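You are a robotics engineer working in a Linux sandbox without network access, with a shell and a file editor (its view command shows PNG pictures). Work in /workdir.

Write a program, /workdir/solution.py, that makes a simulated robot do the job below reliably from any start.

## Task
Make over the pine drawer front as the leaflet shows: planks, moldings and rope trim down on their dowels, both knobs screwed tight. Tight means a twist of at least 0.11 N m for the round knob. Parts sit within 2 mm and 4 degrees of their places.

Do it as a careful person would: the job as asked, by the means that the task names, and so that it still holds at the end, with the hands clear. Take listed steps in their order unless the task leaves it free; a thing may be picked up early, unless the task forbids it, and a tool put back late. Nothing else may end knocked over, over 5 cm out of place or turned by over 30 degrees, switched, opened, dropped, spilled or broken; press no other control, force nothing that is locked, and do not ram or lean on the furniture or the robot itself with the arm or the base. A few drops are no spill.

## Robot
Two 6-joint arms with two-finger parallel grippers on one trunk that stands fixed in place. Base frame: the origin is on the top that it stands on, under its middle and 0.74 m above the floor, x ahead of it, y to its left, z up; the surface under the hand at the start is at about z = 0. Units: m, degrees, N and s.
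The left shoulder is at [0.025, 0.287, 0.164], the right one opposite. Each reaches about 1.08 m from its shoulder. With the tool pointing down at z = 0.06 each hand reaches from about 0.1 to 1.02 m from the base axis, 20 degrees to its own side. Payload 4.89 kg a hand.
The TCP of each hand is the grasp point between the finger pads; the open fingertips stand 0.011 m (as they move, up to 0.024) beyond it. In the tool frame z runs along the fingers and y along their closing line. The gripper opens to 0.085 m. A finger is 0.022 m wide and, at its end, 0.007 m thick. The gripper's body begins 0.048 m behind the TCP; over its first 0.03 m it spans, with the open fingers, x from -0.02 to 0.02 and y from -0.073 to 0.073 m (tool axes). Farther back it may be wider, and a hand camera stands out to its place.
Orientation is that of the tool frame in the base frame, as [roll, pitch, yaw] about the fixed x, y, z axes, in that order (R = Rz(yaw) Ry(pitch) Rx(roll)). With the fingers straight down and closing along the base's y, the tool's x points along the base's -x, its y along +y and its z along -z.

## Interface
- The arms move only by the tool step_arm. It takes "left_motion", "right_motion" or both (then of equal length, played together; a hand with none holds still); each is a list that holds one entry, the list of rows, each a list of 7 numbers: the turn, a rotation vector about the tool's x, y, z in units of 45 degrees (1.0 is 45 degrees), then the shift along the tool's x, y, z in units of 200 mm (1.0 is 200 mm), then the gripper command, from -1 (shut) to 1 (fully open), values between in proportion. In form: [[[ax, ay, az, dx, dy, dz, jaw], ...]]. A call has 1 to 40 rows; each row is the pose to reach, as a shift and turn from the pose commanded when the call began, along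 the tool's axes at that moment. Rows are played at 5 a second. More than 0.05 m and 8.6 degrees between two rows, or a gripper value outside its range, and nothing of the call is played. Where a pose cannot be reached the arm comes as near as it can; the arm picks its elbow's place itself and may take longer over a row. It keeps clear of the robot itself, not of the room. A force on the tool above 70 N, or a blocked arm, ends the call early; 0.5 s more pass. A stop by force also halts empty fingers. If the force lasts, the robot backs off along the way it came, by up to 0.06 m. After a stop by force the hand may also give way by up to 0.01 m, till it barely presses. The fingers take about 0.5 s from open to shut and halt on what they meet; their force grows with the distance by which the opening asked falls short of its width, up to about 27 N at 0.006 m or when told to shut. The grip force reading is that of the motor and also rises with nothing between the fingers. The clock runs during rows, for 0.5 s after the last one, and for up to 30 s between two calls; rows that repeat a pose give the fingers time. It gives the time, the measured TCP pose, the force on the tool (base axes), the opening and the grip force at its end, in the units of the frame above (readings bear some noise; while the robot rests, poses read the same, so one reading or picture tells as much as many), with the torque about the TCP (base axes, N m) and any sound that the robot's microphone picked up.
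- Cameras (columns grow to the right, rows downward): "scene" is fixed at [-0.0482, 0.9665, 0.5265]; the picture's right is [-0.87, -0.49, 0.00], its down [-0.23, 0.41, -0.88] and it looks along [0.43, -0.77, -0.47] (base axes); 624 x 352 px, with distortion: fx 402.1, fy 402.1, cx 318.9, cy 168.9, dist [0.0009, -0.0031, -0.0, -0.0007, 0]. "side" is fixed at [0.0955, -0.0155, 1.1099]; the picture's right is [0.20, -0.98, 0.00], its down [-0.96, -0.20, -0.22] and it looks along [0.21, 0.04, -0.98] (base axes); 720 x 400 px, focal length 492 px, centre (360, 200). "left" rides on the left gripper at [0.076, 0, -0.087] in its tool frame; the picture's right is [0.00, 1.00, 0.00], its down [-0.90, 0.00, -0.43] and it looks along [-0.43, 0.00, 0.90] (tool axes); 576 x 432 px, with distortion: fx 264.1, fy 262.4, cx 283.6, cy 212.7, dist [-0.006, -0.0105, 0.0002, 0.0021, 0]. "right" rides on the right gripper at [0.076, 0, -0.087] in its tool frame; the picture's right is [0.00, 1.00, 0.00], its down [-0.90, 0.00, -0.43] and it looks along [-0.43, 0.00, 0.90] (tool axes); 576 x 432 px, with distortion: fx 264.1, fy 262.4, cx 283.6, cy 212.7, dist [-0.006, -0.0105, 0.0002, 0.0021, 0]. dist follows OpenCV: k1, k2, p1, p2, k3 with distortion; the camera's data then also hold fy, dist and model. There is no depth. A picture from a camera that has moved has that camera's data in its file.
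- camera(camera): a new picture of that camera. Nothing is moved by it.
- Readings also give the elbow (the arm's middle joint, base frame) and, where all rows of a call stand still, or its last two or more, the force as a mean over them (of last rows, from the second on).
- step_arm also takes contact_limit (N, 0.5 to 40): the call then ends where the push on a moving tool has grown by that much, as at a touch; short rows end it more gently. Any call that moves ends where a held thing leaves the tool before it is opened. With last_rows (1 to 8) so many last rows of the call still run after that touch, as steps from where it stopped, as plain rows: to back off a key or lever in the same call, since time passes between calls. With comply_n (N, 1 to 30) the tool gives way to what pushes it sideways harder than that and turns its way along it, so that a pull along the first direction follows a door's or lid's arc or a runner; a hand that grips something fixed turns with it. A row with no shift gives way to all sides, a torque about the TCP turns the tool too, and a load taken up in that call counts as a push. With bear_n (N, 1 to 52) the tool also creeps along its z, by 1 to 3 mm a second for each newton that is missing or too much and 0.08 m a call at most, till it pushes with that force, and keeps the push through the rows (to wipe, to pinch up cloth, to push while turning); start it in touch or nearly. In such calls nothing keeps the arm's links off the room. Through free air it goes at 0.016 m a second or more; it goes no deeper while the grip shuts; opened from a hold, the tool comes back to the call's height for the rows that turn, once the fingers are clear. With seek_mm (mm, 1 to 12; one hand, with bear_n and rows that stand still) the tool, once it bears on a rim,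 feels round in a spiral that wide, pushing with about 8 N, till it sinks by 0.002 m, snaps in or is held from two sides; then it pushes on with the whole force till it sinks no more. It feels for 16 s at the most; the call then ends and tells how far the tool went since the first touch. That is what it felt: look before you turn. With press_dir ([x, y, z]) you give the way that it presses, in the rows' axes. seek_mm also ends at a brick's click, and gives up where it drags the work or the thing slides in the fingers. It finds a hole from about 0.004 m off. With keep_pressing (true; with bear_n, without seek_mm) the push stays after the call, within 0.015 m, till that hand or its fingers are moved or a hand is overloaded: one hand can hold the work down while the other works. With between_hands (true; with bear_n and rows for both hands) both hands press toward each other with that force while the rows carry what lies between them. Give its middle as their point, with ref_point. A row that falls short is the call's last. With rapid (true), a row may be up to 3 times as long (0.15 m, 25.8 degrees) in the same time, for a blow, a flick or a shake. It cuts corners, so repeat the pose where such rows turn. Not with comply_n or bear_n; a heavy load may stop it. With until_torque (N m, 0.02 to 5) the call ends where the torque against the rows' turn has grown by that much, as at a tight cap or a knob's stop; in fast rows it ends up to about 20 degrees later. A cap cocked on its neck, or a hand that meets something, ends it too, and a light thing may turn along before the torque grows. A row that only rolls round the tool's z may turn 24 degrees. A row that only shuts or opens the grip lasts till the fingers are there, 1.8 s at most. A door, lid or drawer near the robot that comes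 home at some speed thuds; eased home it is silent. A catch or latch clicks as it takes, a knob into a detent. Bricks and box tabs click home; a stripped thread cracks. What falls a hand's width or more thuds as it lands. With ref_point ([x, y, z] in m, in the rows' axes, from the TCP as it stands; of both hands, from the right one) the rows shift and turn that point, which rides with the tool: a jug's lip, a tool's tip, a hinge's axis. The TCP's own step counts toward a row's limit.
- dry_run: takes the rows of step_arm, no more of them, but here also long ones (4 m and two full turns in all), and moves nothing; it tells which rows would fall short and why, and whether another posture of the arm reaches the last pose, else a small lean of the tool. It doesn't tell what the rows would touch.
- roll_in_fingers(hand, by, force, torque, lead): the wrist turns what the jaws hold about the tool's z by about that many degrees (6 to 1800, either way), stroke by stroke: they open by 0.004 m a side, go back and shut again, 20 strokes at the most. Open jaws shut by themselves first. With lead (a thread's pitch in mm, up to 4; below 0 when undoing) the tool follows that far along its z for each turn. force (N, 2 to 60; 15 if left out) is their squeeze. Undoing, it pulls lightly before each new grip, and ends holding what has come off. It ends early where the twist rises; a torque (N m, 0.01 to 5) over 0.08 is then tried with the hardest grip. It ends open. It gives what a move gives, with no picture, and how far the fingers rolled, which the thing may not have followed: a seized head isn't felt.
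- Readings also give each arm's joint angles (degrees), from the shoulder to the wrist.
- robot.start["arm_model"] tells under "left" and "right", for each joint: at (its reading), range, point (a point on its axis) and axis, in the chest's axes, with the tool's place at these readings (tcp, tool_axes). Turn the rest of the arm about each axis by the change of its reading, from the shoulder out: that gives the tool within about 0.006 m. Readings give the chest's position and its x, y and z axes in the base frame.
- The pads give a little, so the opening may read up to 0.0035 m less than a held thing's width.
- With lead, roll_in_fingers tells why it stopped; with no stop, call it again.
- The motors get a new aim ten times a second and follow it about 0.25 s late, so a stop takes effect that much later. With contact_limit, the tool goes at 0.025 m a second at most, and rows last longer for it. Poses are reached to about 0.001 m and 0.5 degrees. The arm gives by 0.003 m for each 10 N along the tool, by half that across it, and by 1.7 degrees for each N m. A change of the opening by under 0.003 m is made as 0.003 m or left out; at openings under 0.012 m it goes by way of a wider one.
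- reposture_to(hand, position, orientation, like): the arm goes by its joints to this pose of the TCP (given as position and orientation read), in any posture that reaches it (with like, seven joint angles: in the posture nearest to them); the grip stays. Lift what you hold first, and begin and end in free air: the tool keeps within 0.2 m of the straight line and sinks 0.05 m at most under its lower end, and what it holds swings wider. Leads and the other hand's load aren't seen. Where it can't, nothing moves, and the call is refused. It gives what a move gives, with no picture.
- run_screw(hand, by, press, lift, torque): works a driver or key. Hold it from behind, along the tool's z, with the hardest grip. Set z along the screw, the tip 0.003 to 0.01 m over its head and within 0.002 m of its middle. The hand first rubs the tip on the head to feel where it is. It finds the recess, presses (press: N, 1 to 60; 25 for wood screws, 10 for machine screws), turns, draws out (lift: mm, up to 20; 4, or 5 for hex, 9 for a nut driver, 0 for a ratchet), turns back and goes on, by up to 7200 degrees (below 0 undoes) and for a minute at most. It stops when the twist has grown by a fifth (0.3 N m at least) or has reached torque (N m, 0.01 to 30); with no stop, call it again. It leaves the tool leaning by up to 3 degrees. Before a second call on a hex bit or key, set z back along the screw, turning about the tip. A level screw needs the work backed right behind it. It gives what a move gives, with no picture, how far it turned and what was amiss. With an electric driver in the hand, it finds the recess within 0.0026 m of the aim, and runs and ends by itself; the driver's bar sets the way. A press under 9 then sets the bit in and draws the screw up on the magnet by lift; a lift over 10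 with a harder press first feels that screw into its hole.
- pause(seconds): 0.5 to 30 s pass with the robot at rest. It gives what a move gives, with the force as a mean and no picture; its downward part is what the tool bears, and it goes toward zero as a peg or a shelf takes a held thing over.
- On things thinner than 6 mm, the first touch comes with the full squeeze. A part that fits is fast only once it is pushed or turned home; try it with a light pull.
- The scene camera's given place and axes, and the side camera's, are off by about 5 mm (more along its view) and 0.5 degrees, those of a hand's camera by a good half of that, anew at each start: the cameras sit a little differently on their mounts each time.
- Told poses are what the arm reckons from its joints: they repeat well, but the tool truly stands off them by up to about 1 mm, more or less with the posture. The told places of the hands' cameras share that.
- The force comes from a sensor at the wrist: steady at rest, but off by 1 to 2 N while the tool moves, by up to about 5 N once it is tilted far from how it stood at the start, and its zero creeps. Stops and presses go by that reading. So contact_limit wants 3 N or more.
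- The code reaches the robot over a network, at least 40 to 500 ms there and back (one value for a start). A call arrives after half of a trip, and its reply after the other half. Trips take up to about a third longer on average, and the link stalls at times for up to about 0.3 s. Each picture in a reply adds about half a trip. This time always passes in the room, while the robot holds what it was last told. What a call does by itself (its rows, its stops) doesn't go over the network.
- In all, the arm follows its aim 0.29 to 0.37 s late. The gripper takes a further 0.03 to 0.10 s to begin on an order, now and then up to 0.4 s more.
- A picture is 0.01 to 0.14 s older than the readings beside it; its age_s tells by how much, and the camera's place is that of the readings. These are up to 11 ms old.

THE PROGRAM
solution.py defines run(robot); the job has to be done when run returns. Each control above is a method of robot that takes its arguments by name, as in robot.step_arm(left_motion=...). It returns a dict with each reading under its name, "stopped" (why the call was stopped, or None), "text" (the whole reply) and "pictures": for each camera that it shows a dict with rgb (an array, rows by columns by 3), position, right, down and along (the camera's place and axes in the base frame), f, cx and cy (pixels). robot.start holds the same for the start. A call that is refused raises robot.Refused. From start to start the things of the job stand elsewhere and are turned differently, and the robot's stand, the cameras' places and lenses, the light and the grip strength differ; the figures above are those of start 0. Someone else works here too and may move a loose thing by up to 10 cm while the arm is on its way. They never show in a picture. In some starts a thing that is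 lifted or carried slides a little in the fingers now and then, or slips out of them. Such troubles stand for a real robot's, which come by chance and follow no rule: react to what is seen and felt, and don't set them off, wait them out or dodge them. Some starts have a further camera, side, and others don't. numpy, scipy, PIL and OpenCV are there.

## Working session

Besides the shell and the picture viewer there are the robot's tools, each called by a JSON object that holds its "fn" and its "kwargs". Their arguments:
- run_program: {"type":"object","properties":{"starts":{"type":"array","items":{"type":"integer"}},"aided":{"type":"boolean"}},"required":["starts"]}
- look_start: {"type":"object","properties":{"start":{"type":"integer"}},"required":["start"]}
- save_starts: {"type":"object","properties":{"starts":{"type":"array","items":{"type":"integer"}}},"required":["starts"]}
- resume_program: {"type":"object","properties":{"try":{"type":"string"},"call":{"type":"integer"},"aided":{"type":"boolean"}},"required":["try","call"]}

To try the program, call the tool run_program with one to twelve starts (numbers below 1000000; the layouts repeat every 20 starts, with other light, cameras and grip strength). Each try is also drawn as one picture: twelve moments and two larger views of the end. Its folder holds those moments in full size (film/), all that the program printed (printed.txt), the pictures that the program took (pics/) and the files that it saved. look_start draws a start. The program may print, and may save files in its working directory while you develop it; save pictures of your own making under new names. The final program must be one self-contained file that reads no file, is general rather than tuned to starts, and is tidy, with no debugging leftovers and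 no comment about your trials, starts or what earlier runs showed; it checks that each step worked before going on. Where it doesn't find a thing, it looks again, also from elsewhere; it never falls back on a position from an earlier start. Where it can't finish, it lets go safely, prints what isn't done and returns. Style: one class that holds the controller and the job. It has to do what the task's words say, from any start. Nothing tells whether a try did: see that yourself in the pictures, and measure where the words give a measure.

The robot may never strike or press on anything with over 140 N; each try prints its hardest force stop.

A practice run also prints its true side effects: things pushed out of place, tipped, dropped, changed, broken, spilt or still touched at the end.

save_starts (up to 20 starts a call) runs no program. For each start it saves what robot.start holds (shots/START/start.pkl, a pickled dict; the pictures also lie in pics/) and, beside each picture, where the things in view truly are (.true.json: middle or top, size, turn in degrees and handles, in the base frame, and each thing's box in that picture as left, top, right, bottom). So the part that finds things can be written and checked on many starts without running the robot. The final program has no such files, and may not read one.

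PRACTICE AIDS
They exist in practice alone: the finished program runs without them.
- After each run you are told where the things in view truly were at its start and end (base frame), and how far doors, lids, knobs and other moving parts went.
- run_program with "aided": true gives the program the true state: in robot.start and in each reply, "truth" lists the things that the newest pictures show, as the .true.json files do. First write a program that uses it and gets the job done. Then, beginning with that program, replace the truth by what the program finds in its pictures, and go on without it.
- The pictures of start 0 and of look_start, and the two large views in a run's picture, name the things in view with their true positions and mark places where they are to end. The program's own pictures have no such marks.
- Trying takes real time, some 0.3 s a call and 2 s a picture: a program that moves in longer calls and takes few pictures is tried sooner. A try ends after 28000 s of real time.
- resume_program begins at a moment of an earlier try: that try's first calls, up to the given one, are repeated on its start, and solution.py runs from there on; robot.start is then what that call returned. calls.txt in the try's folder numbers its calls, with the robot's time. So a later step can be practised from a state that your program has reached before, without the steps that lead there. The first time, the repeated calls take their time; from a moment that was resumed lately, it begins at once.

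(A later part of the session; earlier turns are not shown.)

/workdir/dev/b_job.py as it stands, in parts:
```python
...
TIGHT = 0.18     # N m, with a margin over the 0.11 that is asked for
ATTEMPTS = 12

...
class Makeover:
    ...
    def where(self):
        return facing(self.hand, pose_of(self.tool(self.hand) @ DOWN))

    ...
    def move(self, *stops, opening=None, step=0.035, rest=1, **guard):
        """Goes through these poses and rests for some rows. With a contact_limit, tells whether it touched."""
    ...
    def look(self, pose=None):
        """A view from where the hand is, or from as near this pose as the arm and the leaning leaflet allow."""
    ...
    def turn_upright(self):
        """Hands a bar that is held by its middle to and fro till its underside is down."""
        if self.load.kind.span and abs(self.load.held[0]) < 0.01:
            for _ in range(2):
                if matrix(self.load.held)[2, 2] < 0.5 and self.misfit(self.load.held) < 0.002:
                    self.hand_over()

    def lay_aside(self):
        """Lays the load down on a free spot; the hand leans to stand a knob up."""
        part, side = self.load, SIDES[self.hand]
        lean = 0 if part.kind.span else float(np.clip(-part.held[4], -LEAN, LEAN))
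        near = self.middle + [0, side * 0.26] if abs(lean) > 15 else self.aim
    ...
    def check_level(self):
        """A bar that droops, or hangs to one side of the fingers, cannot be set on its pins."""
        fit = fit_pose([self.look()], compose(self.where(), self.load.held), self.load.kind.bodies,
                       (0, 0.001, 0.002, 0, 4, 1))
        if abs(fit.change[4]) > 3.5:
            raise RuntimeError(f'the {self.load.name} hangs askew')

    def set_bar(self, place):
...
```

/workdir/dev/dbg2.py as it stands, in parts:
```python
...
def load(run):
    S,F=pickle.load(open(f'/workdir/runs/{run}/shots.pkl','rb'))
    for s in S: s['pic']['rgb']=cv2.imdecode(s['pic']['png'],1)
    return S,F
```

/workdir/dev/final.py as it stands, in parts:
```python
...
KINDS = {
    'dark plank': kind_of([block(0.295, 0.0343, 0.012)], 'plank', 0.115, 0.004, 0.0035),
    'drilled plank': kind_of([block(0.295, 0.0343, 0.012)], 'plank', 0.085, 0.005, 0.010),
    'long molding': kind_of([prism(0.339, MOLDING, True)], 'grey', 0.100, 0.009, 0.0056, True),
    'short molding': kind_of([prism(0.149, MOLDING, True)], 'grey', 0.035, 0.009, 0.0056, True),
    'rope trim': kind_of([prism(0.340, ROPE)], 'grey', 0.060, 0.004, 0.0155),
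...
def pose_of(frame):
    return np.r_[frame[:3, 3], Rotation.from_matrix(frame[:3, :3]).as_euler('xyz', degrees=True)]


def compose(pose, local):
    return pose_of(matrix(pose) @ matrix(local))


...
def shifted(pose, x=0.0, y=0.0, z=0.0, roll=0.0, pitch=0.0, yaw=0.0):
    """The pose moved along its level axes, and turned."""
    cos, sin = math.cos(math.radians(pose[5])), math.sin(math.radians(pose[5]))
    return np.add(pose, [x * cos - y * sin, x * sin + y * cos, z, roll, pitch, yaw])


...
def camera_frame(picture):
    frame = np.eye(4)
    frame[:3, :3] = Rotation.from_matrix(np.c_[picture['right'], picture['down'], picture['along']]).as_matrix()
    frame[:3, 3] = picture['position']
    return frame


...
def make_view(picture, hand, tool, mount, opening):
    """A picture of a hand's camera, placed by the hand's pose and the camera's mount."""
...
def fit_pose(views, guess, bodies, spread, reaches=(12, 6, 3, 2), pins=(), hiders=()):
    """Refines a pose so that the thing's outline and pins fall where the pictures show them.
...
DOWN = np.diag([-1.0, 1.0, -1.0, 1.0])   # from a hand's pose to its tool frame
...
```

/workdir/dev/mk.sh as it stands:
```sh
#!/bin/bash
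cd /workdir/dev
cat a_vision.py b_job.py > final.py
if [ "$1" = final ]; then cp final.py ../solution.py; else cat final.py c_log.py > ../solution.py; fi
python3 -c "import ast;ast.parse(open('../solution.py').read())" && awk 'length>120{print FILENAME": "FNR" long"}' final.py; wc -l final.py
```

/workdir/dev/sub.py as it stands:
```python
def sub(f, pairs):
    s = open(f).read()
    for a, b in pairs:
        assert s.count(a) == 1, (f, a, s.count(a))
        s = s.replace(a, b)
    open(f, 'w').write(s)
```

{"fn": "run_program", "kwargs": {"starts": [160,161,162,163,164,165,166,167,168,169]}}

```text
start 160: the program ran to its end; ended at 1364 s after 595 calls; force stops 0; side effects: none; picture: runs/054_start160/film.png
truly, at the start (base frame, m): pine drawer front middle [0.298, 0.073, 0.028], turned -89.0 degrees; long molding middle [0.429, 0.076, 0.018], turned -89.0 degrees; long molding middle [0.483, 0.077, 0.018], turned 91.0 degrees; short molding middle [0.298, -0.147, 0.018], turned -179.0 degrees; short molding middle [0.3, -0.203, 0.018], turned 1.0 degrees; drilled plank middle [0.345, 0.369, 0.015], turned 1.0 degrees; dark plank middle [0.346, 0.302, 0.015], turned 1.0 degrees; dark plank middle [0.356, 0.532, 0.014], turned 13.0 degrees; rope trim middle [0.371, -0.271, 0.017], turned 1.0 degrees; round knob middle [0.433, -0.144, 0.026], turned -89.0 degrees; round knob middle [0.435, -0.206, 0.026], turned -89.0 degrees; drawer front leaflet middle [0.678, 0.114, 0.133], turned -89.0 degrees; drawer front work board middle [0.363, 0.074, 0.005], turned -89.0 degrees
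truly, at the end (base frame, m): pine drawer front middle [0.297, 0.071, 0.028], turned -89.0 degrees; long molding middle [0.369, 0.072, 0.036], turned 91.0 degrees; long molding middle [0.241, 0.07, 0.036], turned -89.0 degrees; short molding middle [0.302, 0.23, 0.036], turned -179.0 degrees; short molding middle [0.308, -0.088, 0.036], turned 1.0 degrees; drilled plank middle [0.306, 0.071, 0.033], turned -89.0 degrees; dark plank middle [0.34, 0.072, 0.033], turned -89.0 degrees; dark plank middle [0.27, 0.07, 0.033], turned -89.0 degrees; rope trim middle [0.222, 0.069, 0.035], turned 91.0 degrees; round knob middle [0.303, 0.156, 0.056], turned -137.0 degrees; round knob middle [0.307, -0.014, 0.056], turned -69.0 degrees
dark plank: the dark plank lay askew and is laid flat first
dark plank: the dark plank has moved
The drawer front is made over.

start 161: the program ran to its end; ended at 1273 s after 548 calls; force stops 0; side effects: none; picture: runs/054_start161/film.png
truly, at the start (base frame, m): pine drawer front middle [0.297, 0.081, 0.028], turned -93.0 degrees; long molding middle [0.427, 0.074, 0.018], turned -93.0 degrees; long molding middle [0.481, 0.072, 0.018], turned 87.0 degrees; short molding middle [0.28, -0.138, 0.018], turned 177.0 degrees; short molding middle [0.277, -0.194, 0.018], turned -3.0 degrees; drilled plank middle [0.365, 0.373, 0.015], turned -3.0 degrees; dark plank middle [0.361, 0.306, 0.015], turned -3.0 degrees; dark plank middle [0.368, 0.44, 0.015], turned -3.0 degrees; rope trim middle [0.344, -0.267, 0.017], turned -3.0 degrees; round knob middle [0.415, -0.145, 0.026], turned -93.0 degrees; round knob middle [0.412, -0.207, 0.026], turned -93.0 degrees; drawer front leaflet middle [0.673, 0.071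, 0.133], turned -90.0 degrees; drawer front work board middle [0.361, 0.078, 0.005], turned -93.0 degrees
truly, at the end (base frame, m): pine drawer front middle [0.295, 0.08, 0.028], turned -93.0 degrees; long molding middle [0.367, 0.075, 0.036], turned 87.0 degrees; long molding middle [0.239, 0.083, 0.036], turned -93.0 degrees; short molding middle [0.294, -0.08, 0.036], turned -3.0 degrees; short molding middle [0.313, 0.238, 0.036], turned 177.0 degrees; drilled plank middle [0.303, 0.079, 0.033], turned -94.0 degrees; dark plank middle [0.338, 0.077, 0.033], turned -93.0 degrees; dark plank middle [0.268, 0.081, 0.033], turned -94.0 degrees; rope trim middle [0.22, 0.084, 0.035], turned 87.0 degrees; round knob middle [0.308, 0.164, 0.056], turned -145.0 degrees; round knob middle [0.298, -0.006, 0.056], turned -80.0 degrees
long molding: the long molding has moved
The drawer front is made over.

start 162: the program ran to its end; ended at 1361 s after 576 calls; force stops 0; side effects: none; picture: runs/054_start162/film.png
truly, at the start (base frame, m): pine drawer front middle [0.307, 0.055, 0.028], turned 87.0 degrees; long molding middle [0.454, 0.1, 0.018], turned -86.0 degrees; long molding middle [0.506, 0.076, 0.018], turned 90.0 degrees; short molding middle [0.317, -0.144, 0.018], turned -180.0 degrees; short molding middle [0.317, -0.199, 0.018], turned 0.0 degrees; drilled plank middle [0.375, 0.371, 0.015], turned 0.0 degrees; dark plank middle [0.375, 0.304, 0.015], turned 0.0 degrees; dark plank middle [0.375, 0.438, 0.015], turned 0.0 degrees; rope trim middle [0.387, -0.269, 0.017], turned 0.0 degrees; round knob middle [0.452, -0.144, 0.026], turned -90.0 degrees; round knob middle [0.452, -0.206, 0.026], turned -90.0 degrees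; drawer front leaflet middle [0.682, 0.076, 0.133], turned -90.0 degrees; drawer front work board middle [0.387, 0.076, 0.005], turned -90.0 degrees
truly, at the end (base frame, m): pine drawer front middle [0.304, 0.052, 0.028], turned 87.0 degrees; long molding middle [0.232, 0.056, 0.036], turned -93.0 degrees; long molding middle [0.36, 0.05, 0.036], turned 87.0 degrees; short molding middle [0.288, -0.106, 0.036], turned -3.0 degrees; short molding middle [0.304, 0.212, 0.036], turned 177.0 degrees; drilled plank middle [0.297, 0.052, 0.033], turned -93.0 degrees; dark plank middle [0.261, 0.054, 0.033], turned -93.0 degrees; dark plank middle [0.331, 0.051, 0.033], turned -93.0 degrees; rope trim middle [0.38, 0.049, 0.035], turned 87.0 degrees; round knob middle [0.292, -0.032, 0.056], turned -173.0 degrees; round knob middle [0.3, 0.138, 0.056], turned -129.0 degrees
long molding: the long molding has moved
rope trim: the drawer front is not where it was
knob: the drawer front is not where it was
knob: the drawer front is not where it was
The drawer front is made over.

start 163: the program ran to its end; ended at 1285 s after 519 calls; force stops 0; side effects: none; picture: runs/054_start163/film.png
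truly, at the start (base frame, m): pine drawer front middle [0.31, 0.02, 0.028], turned -91.0 degrees; long molding middle [0.44, 0.018, 0.018], turned -91.0 degrees; long molding middle [0.507, -0.061, 0.018], turned 94.0 degrees; short molding middle [0.301, -0.2, 0.018], turned 179.0 degrees; short molding middle [0.3, -0.255, 0.018], turned -1.0 degrees; drilled plank middle [0.367, 0.314, 0.015], turned -1.0 degrees; dark plank middle [0.366, 0.247, 0.015], turned -1.0 degrees; dark plank middle [0.368, 0.381, 0.015], turned -1.0 degrees; rope trim middle [0.369, -0.326, 0.017], turned -1.0 degrees; round knob middle [0.436, -0.202, 0.026], turned -91.0 degrees; round knob middle [0.432, -0.28, 0.026], turned -20.0 degrees; drawer front leaflet middle [0.682, 0.01, 0.133], turned -90.0 degrees; drawer front work board middle [0.375, 0.019, 0.005], turned -91.0 degrees
truly, at the end (base frame, m): pine drawer front middle [0.307, 0.017, 0.028], turned -92.0 degrees; long molding middle [0.379, 0.015, 0.036], turned 88.0 degrees; long molding middle [0.251, 0.019, 0.036], turned -92.0 degrees; short molding middle [0.31, -0.142, 0.036], turned -1.0 degrees; short molding middle [0.319, 0.175, 0.036], turned 178.0 degrees; drilled plank middle [0.315, 0.016, 0.033], turned -92.0 degrees; dark plank middle [0.35, 0.016, 0.033], turned -92.0 degrees; dark plank middle [0.28, 0.017, 0.033], turned -92.0 degrees; rope trim middle [0.231, 0.019, 0.035], turned 88.0 degrees; round knob middle [0.317, 0.102, 0.056], turned -69.0 degrees; round knob middle [0.312, -0.068, 0.056], turned -60.0 degrees
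The drawer front is made over.

start 164: the program ran to its end; ended at 1243 s after 559 calls; force stops 0; side effects: none; picture: runs/054_start164/film.png
truly, at the start (base frame, m): pine drawer front middle [0.325, 0.022, 0.028], turned -91.0 degrees; long molding middle [0.456, 0.021, 0.018], turned -91.0 degrees; long molding middle [0.509, 0.02, 0.018], turned 89.0 degrees; short molding middle [0.318, -0.198, 0.018], turned 179.0 degrees; short molding middle [0.317, -0.253, 0.018], turned -1.0 degrees; drilled plank middle [0.382, 0.317, 0.015], turned -1.0 degrees; dark plank middle [0.381, 0.25, 0.015], turned -1.0 degrees; dark plank middle [0.382, 0.384, 0.015], turned -1.0 degrees; rope trim middle [0.386, -0.324, 0.017], turned -1.0 degrees; round knob middle [0.453, -0.199, 0.026], turned -91.0 degrees; round knob middle [0.452, -0.261, 0.026], turned -91.0 degrees; drawer front leaflet middle [0.684, 0.039, 0.133], turned -90.0 degrees; drawer front work board middle [0.39, 0.021, 0.005], turned -91.0 degrees
truly, at the end (base frame, m): pine drawer front middle [0.323, 0.021, 0.028], turned -90.0 degrees; long molding middle [0.267, 0.022, 0.036], turned -90.0 degrees; long molding middle [0.395, 0.02, 0.036], turned 90.0 degrees; short molding middle [0.33, -0.138, 0.036], turned 0.0 degrees; short molding middle [0.333, 0.18, 0.036], turned 180.0 degrees; drilled plank middle [0.331, 0.021, 0.033], turned -91.0 degrees; dark plank middle [0.366, 0.021, 0.033], turned -91.0 degrees; dark plank middle [0.296, 0.021, 0.033], turned -90.0 degrees; rope trim middle [0.247, 0.022, 0.035], turned 89.0 degrees; round knob middle [0.332, 0.106, 0.056], turned -146.0 degrees; round knob middle [0.33, -0.064, 0.056], turned -74.0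 degrees
drilled plank: the drilled plank has moved
The drawer front is made over.

start 165: the program ran to its end; ended at 1297 s after 561 calls; force stops 0; side effects: none; picture: runs/054_start165/film.png
truly, at the start (base frame, m): pine drawer front middle [0.303, 0.072, 0.028], turned -89.0 degrees; long molding middle [0.434, 0.076, 0.018], turned -89.0 degrees; long molding middle [0.488, 0.077, 0.018], turned 91.0 degrees; short molding middle [0.304, -0.147, 0.018], turned -179.0 degrees; short molding middle [0.306, -0.203, 0.018], turned 1.0 degrees; drilled plank middle [0.349, 0.369, 0.015], turned 1.0 degrees; dark plank middle [0.351, 0.302, 0.015], turned 1.0 degrees; dark plank middle [0.346, 0.5, 0.015], turned 160.0 degrees; rope trim middle [0.377, -0.271, 0.017], turned 1.0 degrees; round knob middle [0.439, -0.144, 0.026], turned -89.0 degrees; round knob middle [0.441, -0.206, 0.026], turned -89.0 degrees; drawer front leaflet middle [0.682, 0.076, 0.133], turned -90.0 degrees; drawer front work board middle [0.368, 0.074, 0.005], turned -89.0 degrees
truly, at the end (base frame, m): pine drawer front middle [0.302, 0.07, 0.028], turned -88.0 degrees; long molding middle [0.246, 0.068, 0.036], turned -88.0 degrees; long molding middle [0.374, 0.072, 0.036], turned 92.0 degrees; short molding middle [0.305, 0.229, 0.036], turned -178.0 degrees; short molding middle [0.315, -0.089, 0.036], turned 2.0 degrees; drilled plank middle [0.31, 0.069, 0.033], turned -88.0 degrees; dark plank middle [0.345, 0.071, 0.033], turned -88.0 degrees; dark plank middle [0.275, 0.069, 0.033], turned 92.0 degrees; rope trim middle [0.227, 0.068, 0.035], turned 92.0 degrees; round knob middle [0.307, 0.155, 0.056], turned -94.0 degrees; round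 knob middle [0.313, -0.015, 0.056], turned -62.0 degrees
dark plank: stopped in row 5 (left hand): the held thing left the tool; the commanded pose is now the measured one
The drawer front is made over.

start 166: the program ran to its end; ended at 1491 s after 587 calls; force stops 0; side effects: none; picture: runs/054_start166/film.png
truly, at the start (base frame, m): pine drawer front middle [0.292, 0.07, 0.028], turned -90.0 degrees; long molding middle [0.423, 0.069, 0.018], turned -90.0 degrees; long molding middle [0.476, 0.068, 0.018], turned 90.0 degrees; short molding middle [0.285, -0.15, 0.018], turned 180.0 degrees; short molding middle [0.285, -0.205, 0.018], turned 0.0 degrees; drilled plank middle [0.348, 0.365, 0.015], turned 0.0 degrees; dark plank middle [0.347, 0.298, 0.015], turned 0.0 degrees; dark plank middle [0.348, 0.432, 0.015], turned 0.0 degrees; rope trim middle [0.354, -0.276, 0.017], turned 0.0 degrees; round knob middle [0.42, -0.151, 0.026], turned -90.0 degrees; round knob middle [0.42, -0.213, 0.026], turned -90.0 degrees; drawer front leaflet middle [0.679, 0.047, 0.133], turned -89.0 degrees; drawer front work board middle [0.357, 0.069, 0.005], turned -90.0 degrees
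truly, at the end (base frame, m): pine drawer front middle [0.289, 0.067, 0.028], turned -91.0 degrees; long molding middle [0.362, 0.066, 0.036], turned 89.0 degrees; long molding middle [0.233, 0.069, 0.036], turned -91.0 degrees; short molding middle [0.301, 0.226, 0.036], turned 178.0 degrees; short molding middle [0.294, -0.092, 0.036], turned -1.0 degrees; drilled plank middle [0.297, 0.067, 0.033], turned -91.0 degrees; dark plank middle [0.332, 0.066, 0.033], turned -91.0 degrees; dark plank middle [0.262, 0.068, 0.033], turned -91.0 degrees; rope trim middle [0.214, 0.068, 0.035], turned 89.0 degrees; round knob middle [0.299, 0.152, 0.056], turned -81.0 degrees; round knob middle [0.296, -0.018, 0.056], turned -110.0 degrees
rope trim: stopped in row 5 (right hand): the held thing left the tool; the commanded pose is now the measured one
knob: the knob has moved
The drawer front is made over.

start 167: the program ran to its end; ended at 1287 s after 501 calls; force stops 0; side effects: none; picture: runs/054_start167/film.png
truly, at the start (base frame, m): pine drawer front middle [0.272, 0.076, 0.028], turned -90.0 degrees; long molding middle [0.403, 0.076, 0.018], turned -90.0 degrees; long molding middle [0.449, 0.057, 0.018], turned 93.0 degrees; short molding middle [0.267, -0.144, 0.018], turned -180.0 degrees; short molding middle [0.267, -0.199, 0.018], turned 0.0 degrees; drilled plank middle [0.325, 0.371, 0.015], turned 0.0 degrees; dark plank middle [0.325, 0.304, 0.015], turned 0.0 degrees; dark plank middle [0.325, 0.438, 0.015], turned 0.0 degrees; rope trim middle [0.337, -0.269, 0.017], turned 0.0 degrees; round knob middle [0.402, -0.144, 0.026], turned -90.0 degrees; round knob middle [0.417, -0.204, 0.026], turned -69.0 degrees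; drawer front leaflet middle [0.628, 0.069, 0.133], turned -90.0 degrees; drawer front work board middle [0.337, 0.076, 0.005], turned -90.0 degrees
truly, at the end (base frame, m): pine drawer front middle [0.27, 0.075, 0.028], turned -90.0 degrees; long molding middle [0.214, 0.076, 0.036], turned -90.0 degrees; long molding middle [0.342, 0.074, 0.036], turned 90.0 degrees; short molding middle [0.279, 0.234, 0.036], turned 180.0 degrees; short molding middle [0.277, -0.084, 0.036], turned 0.0 degrees; drilled plank middle [0.277, 0.075, 0.033], turned -90.0 degrees; dark plank middle [0.313, 0.075, 0.033], turned -90.0 degrees; dark plank middle [0.243, 0.075, 0.033], turned -90.0 degrees; rope trim middle [0.194, 0.075, 0.035], turned 89.0 degrees; round knob middle [0.278, 0.16, 0.056], turned 11.0 degrees; round knob middle [0.277, -0.01, 0.056], turned -41.0 degrees
The drawer front is made over.

start 168: the program ran to its end; ended at 2010 s after 901 calls; force stops 0; side effects: none; picture: runs/054_start168/film.png
truly, at the start (base frame, m): pine drawer front middle [0.322, 0.076, 0.028], turned -90.0 degrees; long molding middle [0.453, 0.076, 0.018], turned -90.0 degrees; long molding middle [0.506, 0.076, 0.018], turned 90.0 degrees; short molding middle [0.317, -0.144, 0.018], turned -180.0 degrees; short molding middle [0.317, -0.199, 0.018], turned 0.0 degrees; drilled plank middle [0.375, 0.371, 0.015], turned 0.0 degrees; dark plank middle [0.375, 0.304, 0.015], turned 0.0 degrees; dark plank middle [0.382, 0.474, 0.015], turned 161.0 degrees; rope trim middle [0.387, -0.269, 0.017], turned 0.0 degrees; round knob middle [0.452, -0.144, 0.026], turned -90.0 degrees; round knob middle [0.452, -0.206, 0.026], turned -90.0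 degrees; drawer front leaflet middle [0.677, 0.081, 0.133], turned -89.0 degrees; drawer front work board middle [0.387, 0.076, 0.005], turned -90.0 degrees
truly, at the end (base frame, m): pine drawer front middle [0.319, 0.074, 0.028], turned -90.0 degrees; long molding middle [0.392, 0.073, 0.036], turned 90.0 degrees; long molding middle [0.263, 0.074, 0.036], turned -90.0 degrees; short molding middle [0.328, 0.233, 0.036], turned 180.0 degrees; short molding middle [0.327, -0.085, 0.036], turned 0.0 degrees; drilled plank middle [0.327, 0.074, 0.033], turned -90.0 degrees; dark plank middle [0.363, 0.074, 0.033], turned -90.0 degrees; dark plank middle [0.292, 0.074, 0.033], turned 90.0 degrees; rope trim middle [0.244, 0.074, 0.035], turned 90.0 degrees; round knob middle [0.327, 0.159, 0.056], turned -129.0 degrees; round knob middle [0.327, -0.011, 0.056], turned -146.0 degrees
long molding: stopped in row 4 (right hand): the held thing left the tool; the commanded pose is now the measured one
long molding: the fingers had no room beside the long molding
long molding: the long molding has moved
long molding: the fingers had no room beside the long molding
long molding: the fingers had no room beside the long molding
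long molding: the long molding lay askew and is laid flat first
long molding: the long molding has moved
The drawer front is made over.

start 169: the program ran to its end; ended at 1583 s after 645 calls; force stops 0; side effects: none; picture: runs/054_start169/film.png
truly, at the start (base frame, m): pine drawer front middle [0.293, 0.072, 0.028], turned -91.0 degrees; long molding middle [0.424, 0.07, 0.018], turned -91.0 degrees; long molding middle [0.478, 0.07, 0.018], turned 89.0 degrees; short molding middle [0.286, -0.148, 0.018], turned 179.0 degrees; short molding middle [0.285, -0.203, 0.018], turned -1.0 degrees; drilled plank middle [0.35, 0.366, 0.015], turned -1.0 degrees; dark plank middle [0.349, 0.299, 0.015], turned -1.0 degrees; dark plank middle [0.35, 0.433, 0.015], turned -1.0 degrees; rope trim middle [0.374, -0.263, 0.017], turned 178.0 degrees; round knob middle [0.421, -0.15, 0.026], turned -91.0 degrees; round knob middle [0.42, -0.212, 0.026], turned -91.0 degrees; drawer front leaflet middle [0.668, 0.064, 0.133], turned -88.0 degrees; drawer front work board middle [0.358, 0.071, 0.005], turned -91.0 degrees
truly, at the end (base frame, m): pine drawer front middle [0.292, 0.07, 0.028], turned -91.0 degrees; long molding middle [0.364, 0.07, 0.036], turned 89.0 degrees; long molding middle [0.235, 0.071, 0.036], turned -91.0 degrees; short molding middle [0.297, -0.089, 0.036], turned -1.0 degrees; short molding middle [0.301, 0.229, 0.036], turned 179.0 degrees; drilled plank middle [0.3, 0.07, 0.033], turned -91.0 degrees; dark plank middle [0.335, 0.07, 0.033], turned -91.0 degrees; dark plank middle [0.265, 0.071, 0.033], turned -91.0 degrees; rope trim middle [0.216, 0.071, 0.035], turned -91.0 degrees; round knob middle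 [0.301, 0.155, 0.056], turned -142.0 degrees; round knob middle [0.299, -0.015, 0.056], turned -139.0 degrees
short molding: the short molding has moved
short molding: the short molding hangs askew
short molding: the short molding hangs askew
The drawer front is made over.
```

```bash
cd /workdir/runs; for k in "left the tool" "has moved" "lay askew" "hangs askew" "no room" "not where it was" "onto its pins" "not down" "Not done" "is made over"; do echo "$k: events $(cat 05[1-4]_*/printed.txt | grep -c "$k"), tries $(grep -l "$k" 05[1-4]_*/printed.txt | wc -l)"; done; for d in 05[1-4]_*; do cmp -s $d/solution.py ../solution.py || echo differs $d; done; ls 054_start169/pics | grep png | tr '\n' ' ' | cut -c1-2500
```

```text
left the tool: events 12, tries 10
has moved: events 20, tries 19
lay askew: events 9, tries 7
hangs askew: events 2, tries 1
no room: events 3, tries 1
not where it was: events 7, tries 5
onto its pins: events 0, tries 0
not down: events 0, tries 0
Not done: events 0, tries 0
is made over: events 40, tries 40
000_left.png 000_right.png 000_scene.png 000_side.png 005_right.png 008_right.png 010_right.png 013_right.png 017_left.png 019_left.png 022_left.png 024_left.png 027_left.png 029_left.png 032_left.png 036_left.png 039_left.png 043_right.png 046_right.png 049_right.png 053_right.png 056_right.png 058_right.png 062_left.png 065_left.png 067_left.png 069_left.png 072_left.png 074_left.png 084_left.png 088_left.png 091_left.png 112_left.png 114_left.png 117_left.png 119_left.png 121_left.png 123_left.png 125_left.png 135_left.png 139_left.png 142_left.png 162_left.png 164_left.png 166_left.png 168_left.png 171_left.png 173_left.png 175_left.png 180_left.png 184_left.png 186_left.png 206_left.png 210_right.png 212_right.png 214_right.png 216_right.png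 218_right.png 220_right.png 230_right.png 234_right.png 238_right.png 257_right.png 259_right.png 261_right.png 264_right.png 266_right.png 268_right.png 270_right.png 280_right.png 284_right.png 287_right.png 307_right.png 309_right.png 311_right.png 313_right.png 315_right.png 317_right.png 319_right.png 323_right.png 327_right.png 329_right.png 331_right.png 333_right.png 335_right.png 338_left.png 340_left.png 342_left.png 345_left.png 347_left.png 350_right.png 352_right.png 355_right.png 357_right.png 359_right.png 361_right.png 365_right.png 369_right.png 378_right.png 380_right.png 382_right.png 384_right.png 387_left.png 389_left.png 391_left.png 393_left.png 397_right.png 399_right.png 401_right.png 403_right.png 405_right.png 407_right.png 415_right.png 419_right.png 423_right.png 443_right.png 445_right.png 447_right.png 449_right.png 451_right.png 453_right.png 455_right.png 463_right.png 468_right.png 476_right.png 478_right.png 480_right.png 482_right.png 484_right.png 487_left.png 489_left.png 491_left.png 494_left.png 496_left.png 499_right.png 501_right.png 503_right.png 505_right.png 507_right.png 509_right.png 514_right.png 518_right.png 521_right.png 541_right.png 544_right.png 546_right.png 548_right.png 550_right.png 552_right.png 554_right.png 561_right.png 565_right.png 567_right.png 582_right.png 584_right.png 586_right.png 588_right.png 590_right.png 592_right.png 594_right.png 599_right.png 605_right.png 643_right.png 646_right.png 648_right.png 650_right.png 652_right.png 654_right.png 656_right.png 664_right.png 671_right.png 704_right.png 
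```

View /workdir/runs/054_start168/film.png

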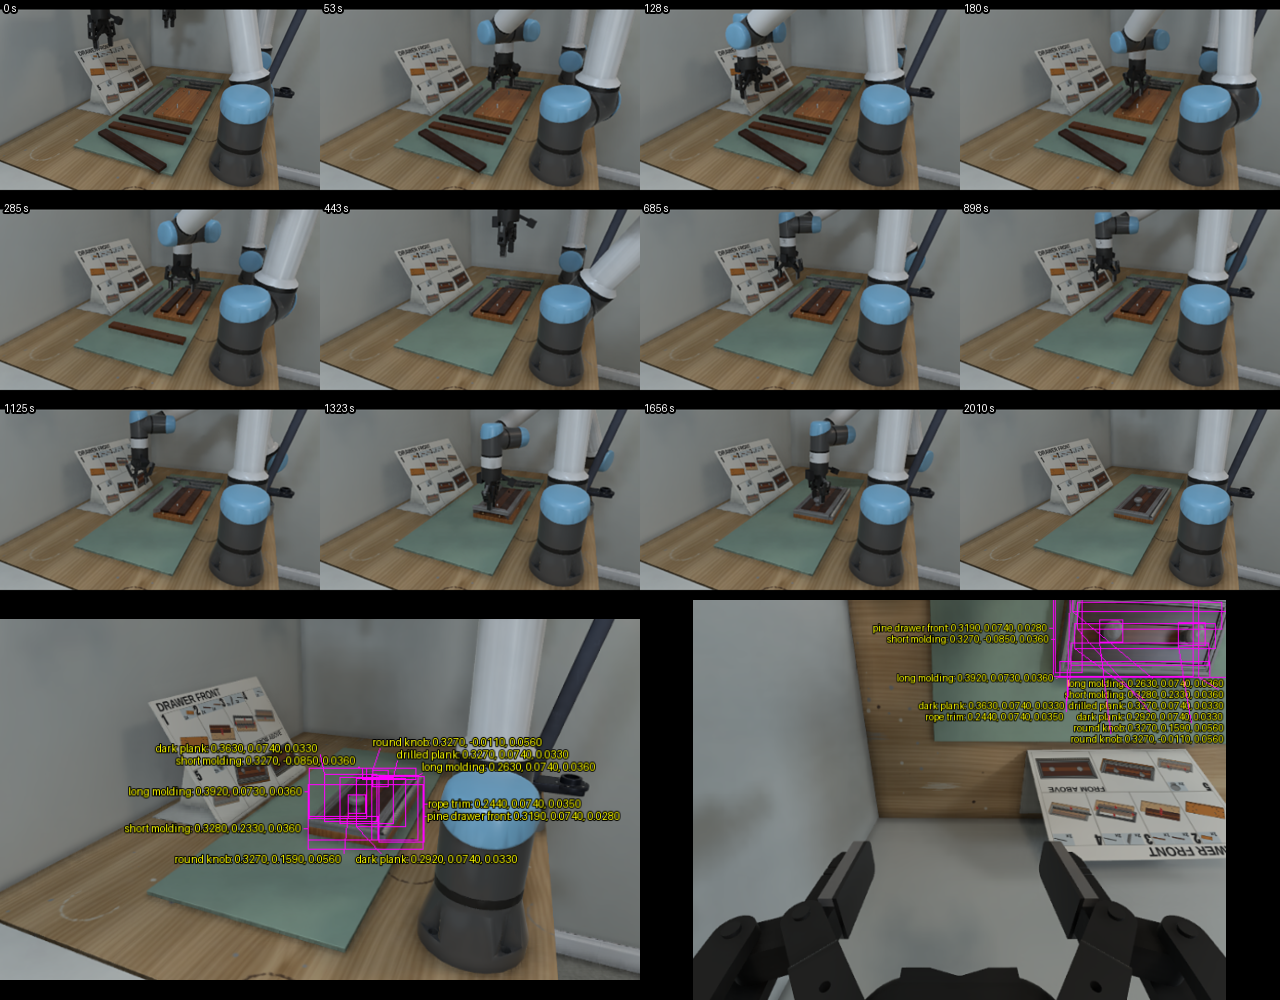

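```bash
cd /workdir/runs/054_start169/pics; python3 -c "
import cv2,numpy as np
n=['323','365','369','419','463','468']
im=[cv2.putText(cv2.imread(k+'_right.png'),k,(10,30),0,1,(0,255,255),2) for k in n]
cv2.imwrite('/workdir/pics/m169.png',np.vstack([np.hstack(im[:3]),np.hstack(im[3:])]))"
```

```text
(no output)
```

View /workdir/pics/m169.png

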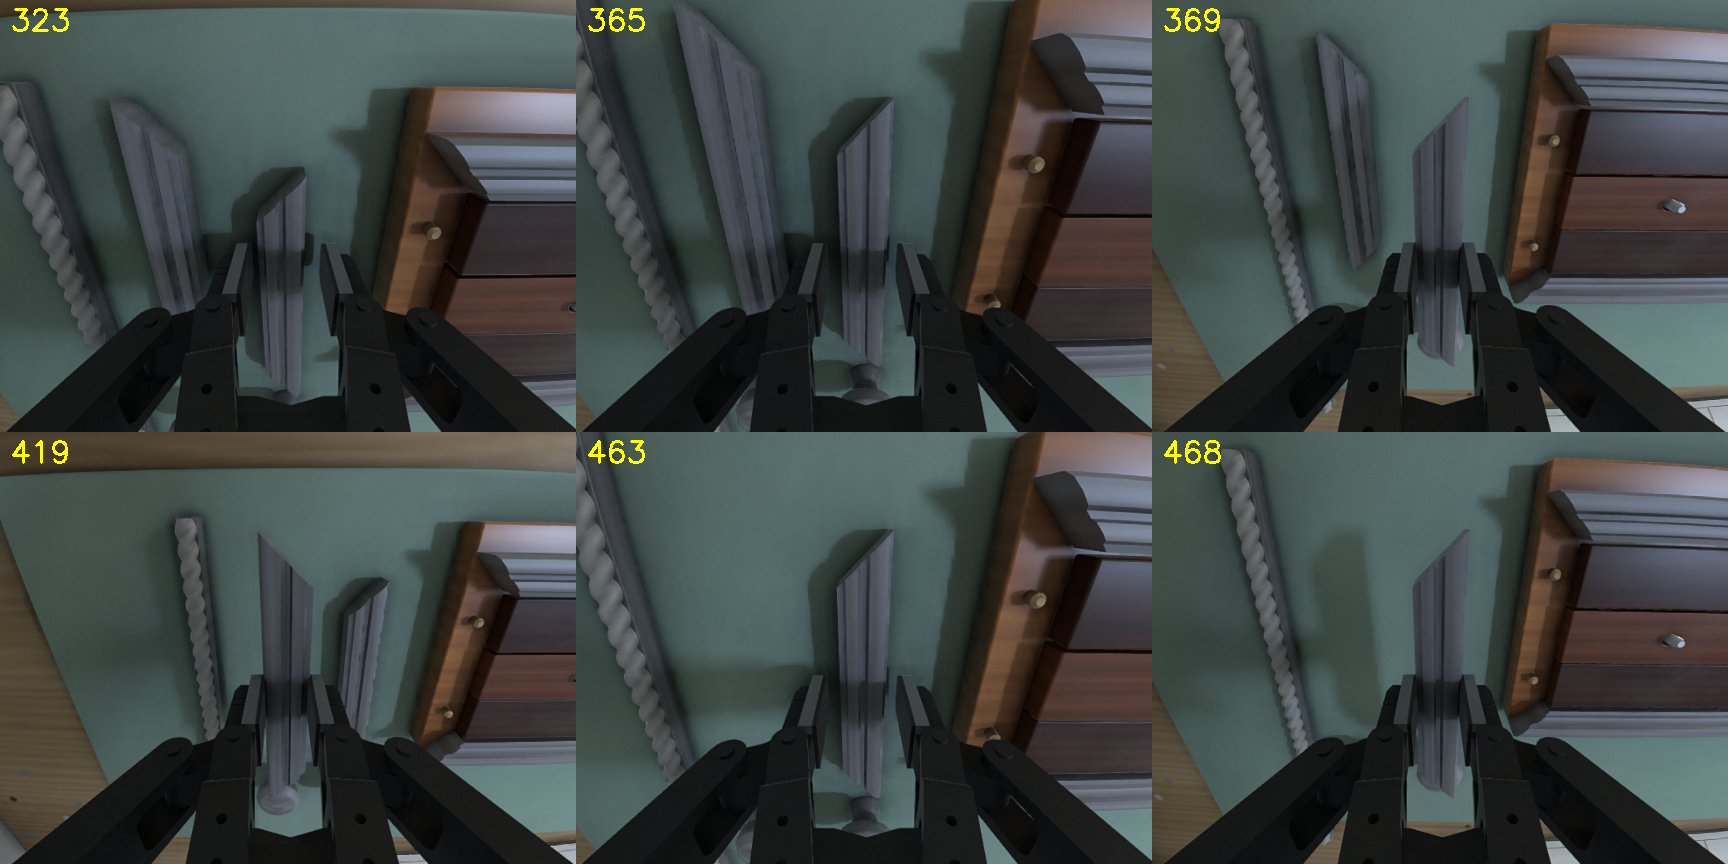

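```bash
cd /workdir/dev; python3 - <<'E'
from sub import sub
sub('b_job.py',[("""        fit = fit_pose([self.look()], compose(self.where(), self.load.held), self.load.kind.bodies,
                       (0, 0.001, 0.002, 0, 4, 1))
        if abs(fit.change[4]) > 3.5:
            raise RuntimeError(f'the {self.load.name} hangs askew')
""","""        for _ in range(2):
            fit = fit_pose([self.look()], compose(self.where(), self.load.held), self.load.kind.bodies,
                           (0, 0.001, 0.002, 0, 4, 1))
            if abs(fit.change[4]) < 3.5:
                return
            self.move(shifted(self.aim, z=0.035), step=0.02, rest=2)   # a thing behind it may blur its outline
        raise RuntimeError(f'the {self.load.name} hangs askew')
""")])
E
./mk.sh; cd /workdir/runs/054_start168/pics; ls | grep png | awk -F_ '$1>200 && $1<620' | tr '\n' ' '
```

```text
1387 final.py
205_left.png 207_left.png 228_left.png 231_right.png 233_right.png 235_right.png 238_right.png 240_right.png 242_right.png 252_right.png 256_right.png 262_right.png 265_right.png 267_right.png 269_right.png 271_right.png 274_left.png 276_left.png 278_left.png 281_left.png 283_left.png 287_right.png 289_right.png 291_right.png 293_right.png 295_right.png 297_right.png 302_right.png 307_right.png 311_right.png 315_right.png 325_right.png 327_right.png 329_right.png 331_right.png 335_left.png 337_left.png 339_left.png 341_left.png 345_right.png 347_right.png 349_right.png 351_right.png 353_right.png 355_right.png 359_right.png 363_right.png 368_right.png 372_right.png 375_right.png 377_right.png 379_right.png 381_right.png 383_right.png 387_left.png 389_left.png 391_left.png 393_left.png 395_left.png 399_right.png 401_right.png 403_right.png 405_right.png 407_right.png 409_right.png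 430_right.png 432_right.png 434_right.png 436_right.png 439_left.png 441_left.png 444_left.png 446_left.png 449_right.png 451_right.png 453_right.png 455_right.png 457_right.png 459_right.png 464_right.png 468_right.png 472_right.png 476_right.png 484_right.png 487_right.png 489_right.png 491_right.png 493_right.png 496_left.png 498_left.png 500_left.png 502_left.png 504_left.png 508_right.png 510_right.png 512_right.png 514_right.png 516_right.png 518_right.png 522_right.png 526_right.png 534_right.png 547_right.png 549_right.png 551_right.png 553_right.png 556_left.png 558_left.png 560_left.png 562_left.png 565_left.png 567_left.png 569_left.png 571_left.png 573_left.png 575_left.png 584_left.png 588_left.png 591_left.png 610_left.png 613_right.png 615_right.png 617_right.png 619_right.png 
```

{"fn": "run_program", "kwargs": {"starts": [169,168], "aided": true}}

```text
start 169: the program ran to its end; ended at 1413 s after 571 calls; force stops 0; side effects: none; picture: runs/055_start169/film.png
truly, at the start (base frame, m): pine drawer front middle [0.293, 0.072, 0.028], turned -91.0 degrees; long molding middle [0.424, 0.07, 0.018], turned -91.0 degrees; long molding middle [0.478, 0.07, 0.018], turned 89.0 degrees; short molding middle [0.286, -0.148, 0.018], turned 179.0 degrees; short molding middle [0.285, -0.203, 0.018], turned -1.0 degrees; drilled plank middle [0.35, 0.366, 0.015], turned -1.0 degrees; dark plank middle [0.349, 0.299, 0.015], turned -1.0 degrees; dark plank middle [0.35, 0.433, 0.015], turned -1.0 degrees; rope trim middle [0.374, -0.263, 0.017], turned 178.0 degrees; round knob middle [0.421, -0.15, 0.026], turned -91.0 degrees; round knob middle [0.42, -0.212, 0.026], turned -91.0 degrees; drawer front leaflet middle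 [0.668, 0.064, 0.133], turned -88.0 degrees; drawer front work board middle [0.358, 0.071, 0.005], turned -91.0 degrees
truly, at the end (base frame, m): pine drawer front middle [0.291, 0.07, 0.028], turned -91.0 degrees; long molding middle [0.364, 0.069, 0.036], turned 89.0 degrees; long molding middle [0.236, 0.072, 0.036], turned -91.0 degrees; short molding middle [0.303, 0.23, 0.036], turned 179.0 degrees; short molding middle [0.296, -0.088, 0.036], turned -1.0 degrees; drilled plank middle [0.3, 0.07, 0.033], turned -91.0 degrees; dark plank middle [0.335, 0.07, 0.033], turned -91.0 degrees; dark plank middle [0.265, 0.071, 0.033], turned -91.0 degrees; rope trim middle [0.216, 0.072, 0.035], turned -91.0 degrees; round knob middle [0.301, 0.155, 0.056], turned -97.0 degrees; round knob middle [0.298, -0.015, 0.056], turned -81.0 degrees
dark plank: no dark plank is found
The drawer front is made over.

start 168: the program ran to its end; ended at 1410 s after 603 calls; force stops 0; side effects: none; picture: runs/055_start168/film.png
truly, at the start (base frame, m): pine drawer front middle [0.322, 0.076, 0.028], turned -90.0 degrees; long molding middle [0.453, 0.076, 0.018], turned -90.0 degrees; long molding middle [0.506, 0.076, 0.018], turned 90.0 degrees; short molding middle [0.317, -0.144, 0.018], turned -180.0 degrees; short molding middle [0.317, -0.199, 0.018], turned 0.0 degrees; drilled plank middle [0.375, 0.371, 0.015], turned 0.0 degrees; dark plank middle [0.375, 0.304, 0.015], turned 0.0 degrees; dark plank middle [0.382, 0.474, 0.015], turned 161.0 degrees; rope trim middle [0.387, -0.269, 0.017], turned 0.0 degrees; round knob middle [0.452, -0.144, 0.026], turned -90.0 degrees; round knob middle [0.452, -0.206, 0.026], turned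 -90.0 degrees; drawer front leaflet middle [0.677, 0.081, 0.133], turned -89.0 degrees; drawer front work board middle [0.387, 0.076, 0.005], turned -90.0 degrees
truly, at the end (base frame, m): pine drawer front middle [0.319, 0.074, 0.028], turned -90.0 degrees; long molding middle [0.391, 0.074, 0.036], turned 90.0 degrees; long molding middle [0.263, 0.074, 0.036], turned -90.0 degrees; short molding middle [0.326, -0.085, 0.036], turned 0.0 degrees; short molding middle [0.327, 0.233, 0.036], turned 180.0 degrees; drilled plank middle [0.327, 0.074, 0.033], turned -90.0 degrees; dark plank middle [0.362, 0.074, 0.033], turned -90.0 degrees; dark plank middle [0.292, 0.074, 0.033], turned 90.0 degrees; rope trim middle [0.243, 0.074, 0.035], turned 90.0 degrees; round knob middle [0.327, 0.159, 0.056], turned 4.0 degrees; round knob middle [0.327, -0.011, 0.056], turned -80.0 degrees
dark plank: stopped in row 1 (left hand): the held thing left the tool; the commanded pose is now the measured one
dark plank: stopped in row 5 (left hand): the held thing left the tool; the commanded pose is now the measured one
The drawer front is made over.
```

```bash
cd /workdir/dev; cat > t60.py <<'E'
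import pickle,json,numpy as np,cv2
from final import *
S,_=pickle.load(open('../runs/055_start169/shots.pkl','rb'))
S=[s for s in S if s.get('hand')=='right']
told,mount=S[0]['mount'],S[-1]['mount']
for n,turn in (('369',None),('419',None),('468',None),('518',None)):
    p=json.load(open(f'../runs/054_start169/pics/{n}_right.json')); p=p.get('camera_data',p)
    p['rgb']=cv2.imread(f'../runs/054_start169/pics/{n}_right.png')[...,::-1].copy()
    tool=camera_frame(p)@np.linalg.inv(told)
    v=make_view(p,'right',tool,mount,0.0218); P=pose_of(tool@DOWN)
    f=max((fit_pose([v],compose(P,[0,0,-0.0328,0,0,t]),KINDS['short molding'].bodies,(0,0.001,0.002,0,4,1)) for t in (0,180)),key=lambda f:f.share)
    print(n,P.round(3),(f.change*[1e3,1e3,1e3,1,1,1]).round(1),f.share,f.ends)
E
python3 t60.py; cd /workdir/runs/054_start168/pics; python3 -c "
import cv2,numpy as np
n=['252','267','289','302','315','359','372','401','464','476','510','526']
im=[cv2.putText(cv2.resize(cv2.imread(k+'_right.png'),(432,324)),k,(10,30),0,1,(0,255,255),2) for k in n]
cv2.imwrite('/workdir/pics/m168.png',np.vstack([np.hstack(im[i:i+4]) for i in (0,4,8)]))"
```

```text
369 [ 0.316 -0.152  0.095 -0.003  0.095 -0.146] [ 0.   0.3  0.5  0.   4.4 -0.4] 0.8011049723756906 0.3939393939393939
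419 [ 0.285 -0.203  0.095 -0.181 -0.087 -0.845] [ 0.   0.1  0.4  0.  -0.8  0.1] 0.9273743016759777 0.78125
468 [ 0.316 -0.152  0.095  0.167  0.031  0.379] [ 0.   0.4  1.1  0.   5.6 -0.7] 0.8488372093023255 0.5185185185185185
518 [ 0.316 -0.152  0.094 -0.101 -0.013 -0.191] [ 0.   0.1 -0.2  0.   1.7 -0. ] 0.8202247191011236 0.40625
```

View /workdir/pics/m168.png

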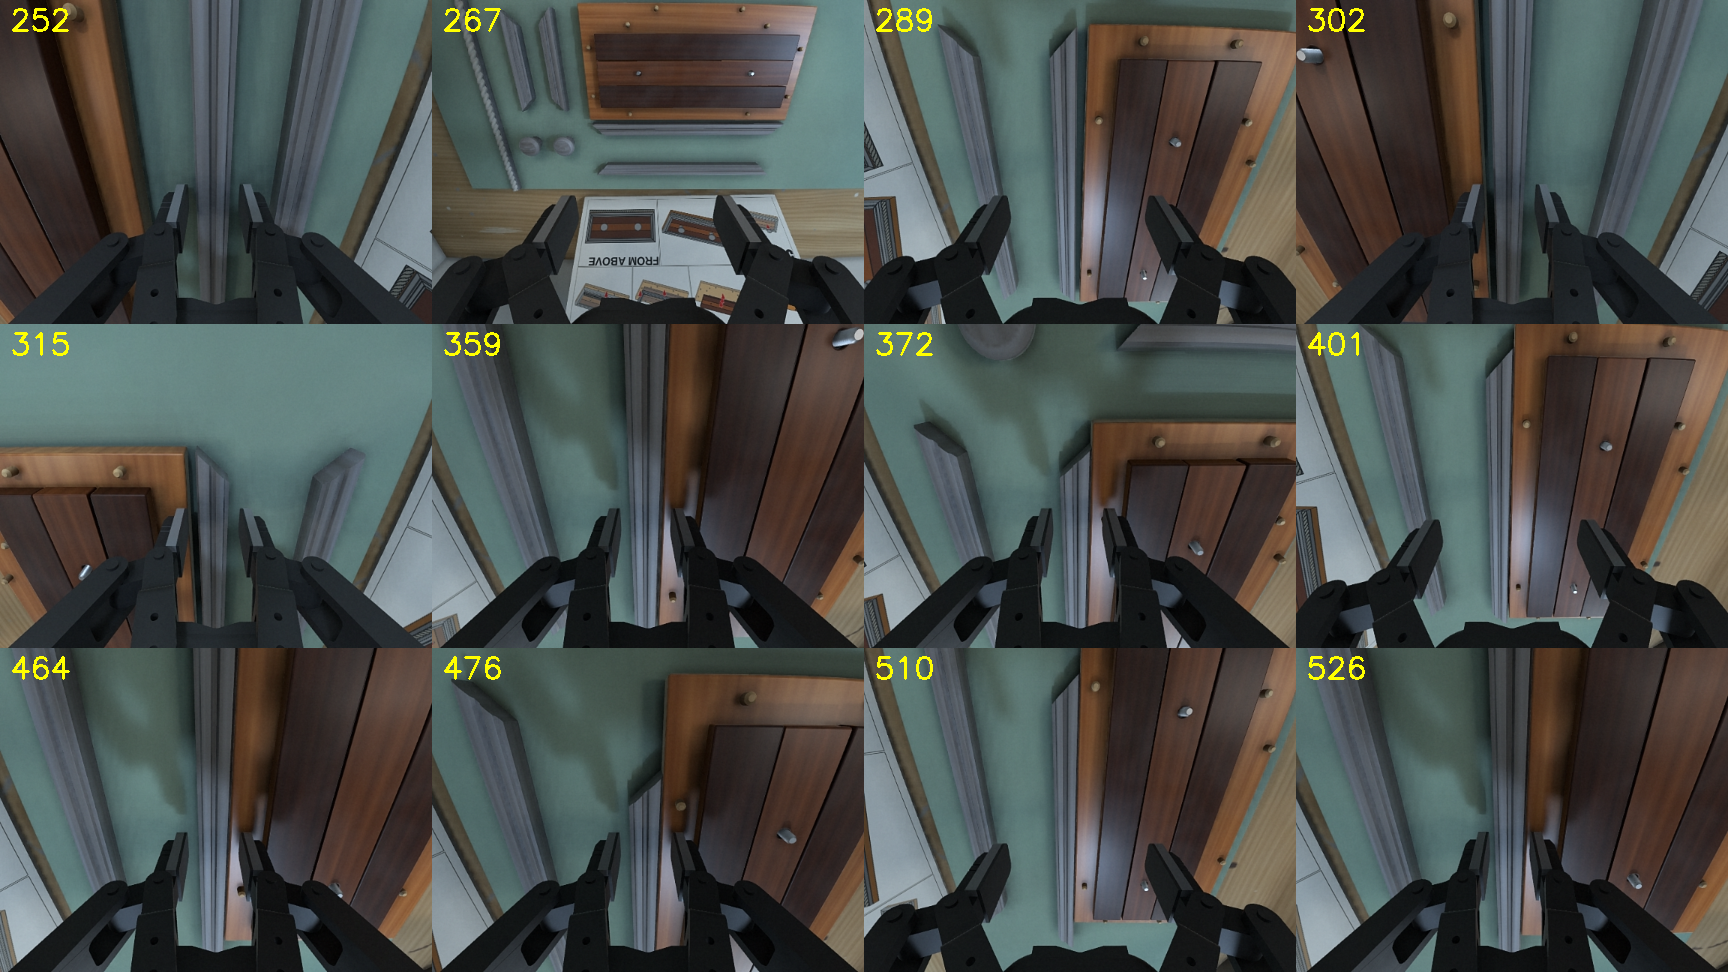

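```bash
cd /workdir/dev; sed -i 's/^ATTEMPTS = 12/ATTEMPTS = 16/' b_job.py; ./mk.sh; cat >> ../solution.py <<'E'

import sys as _sys
_fp3 = fit_pose; _N = [0]
def fit_pose(*a, **k):
    f = _fp3(*a, **k); fr = _sys._getframe(1)
    if fr.f_code.co_name == 'check_level':
        _N[0] += 1
        if fr.f_locals['_'] == 0 or _N[0] in (8, 14): f.change[4] = 5
    return f
E
```

```text
1387 final.py
```

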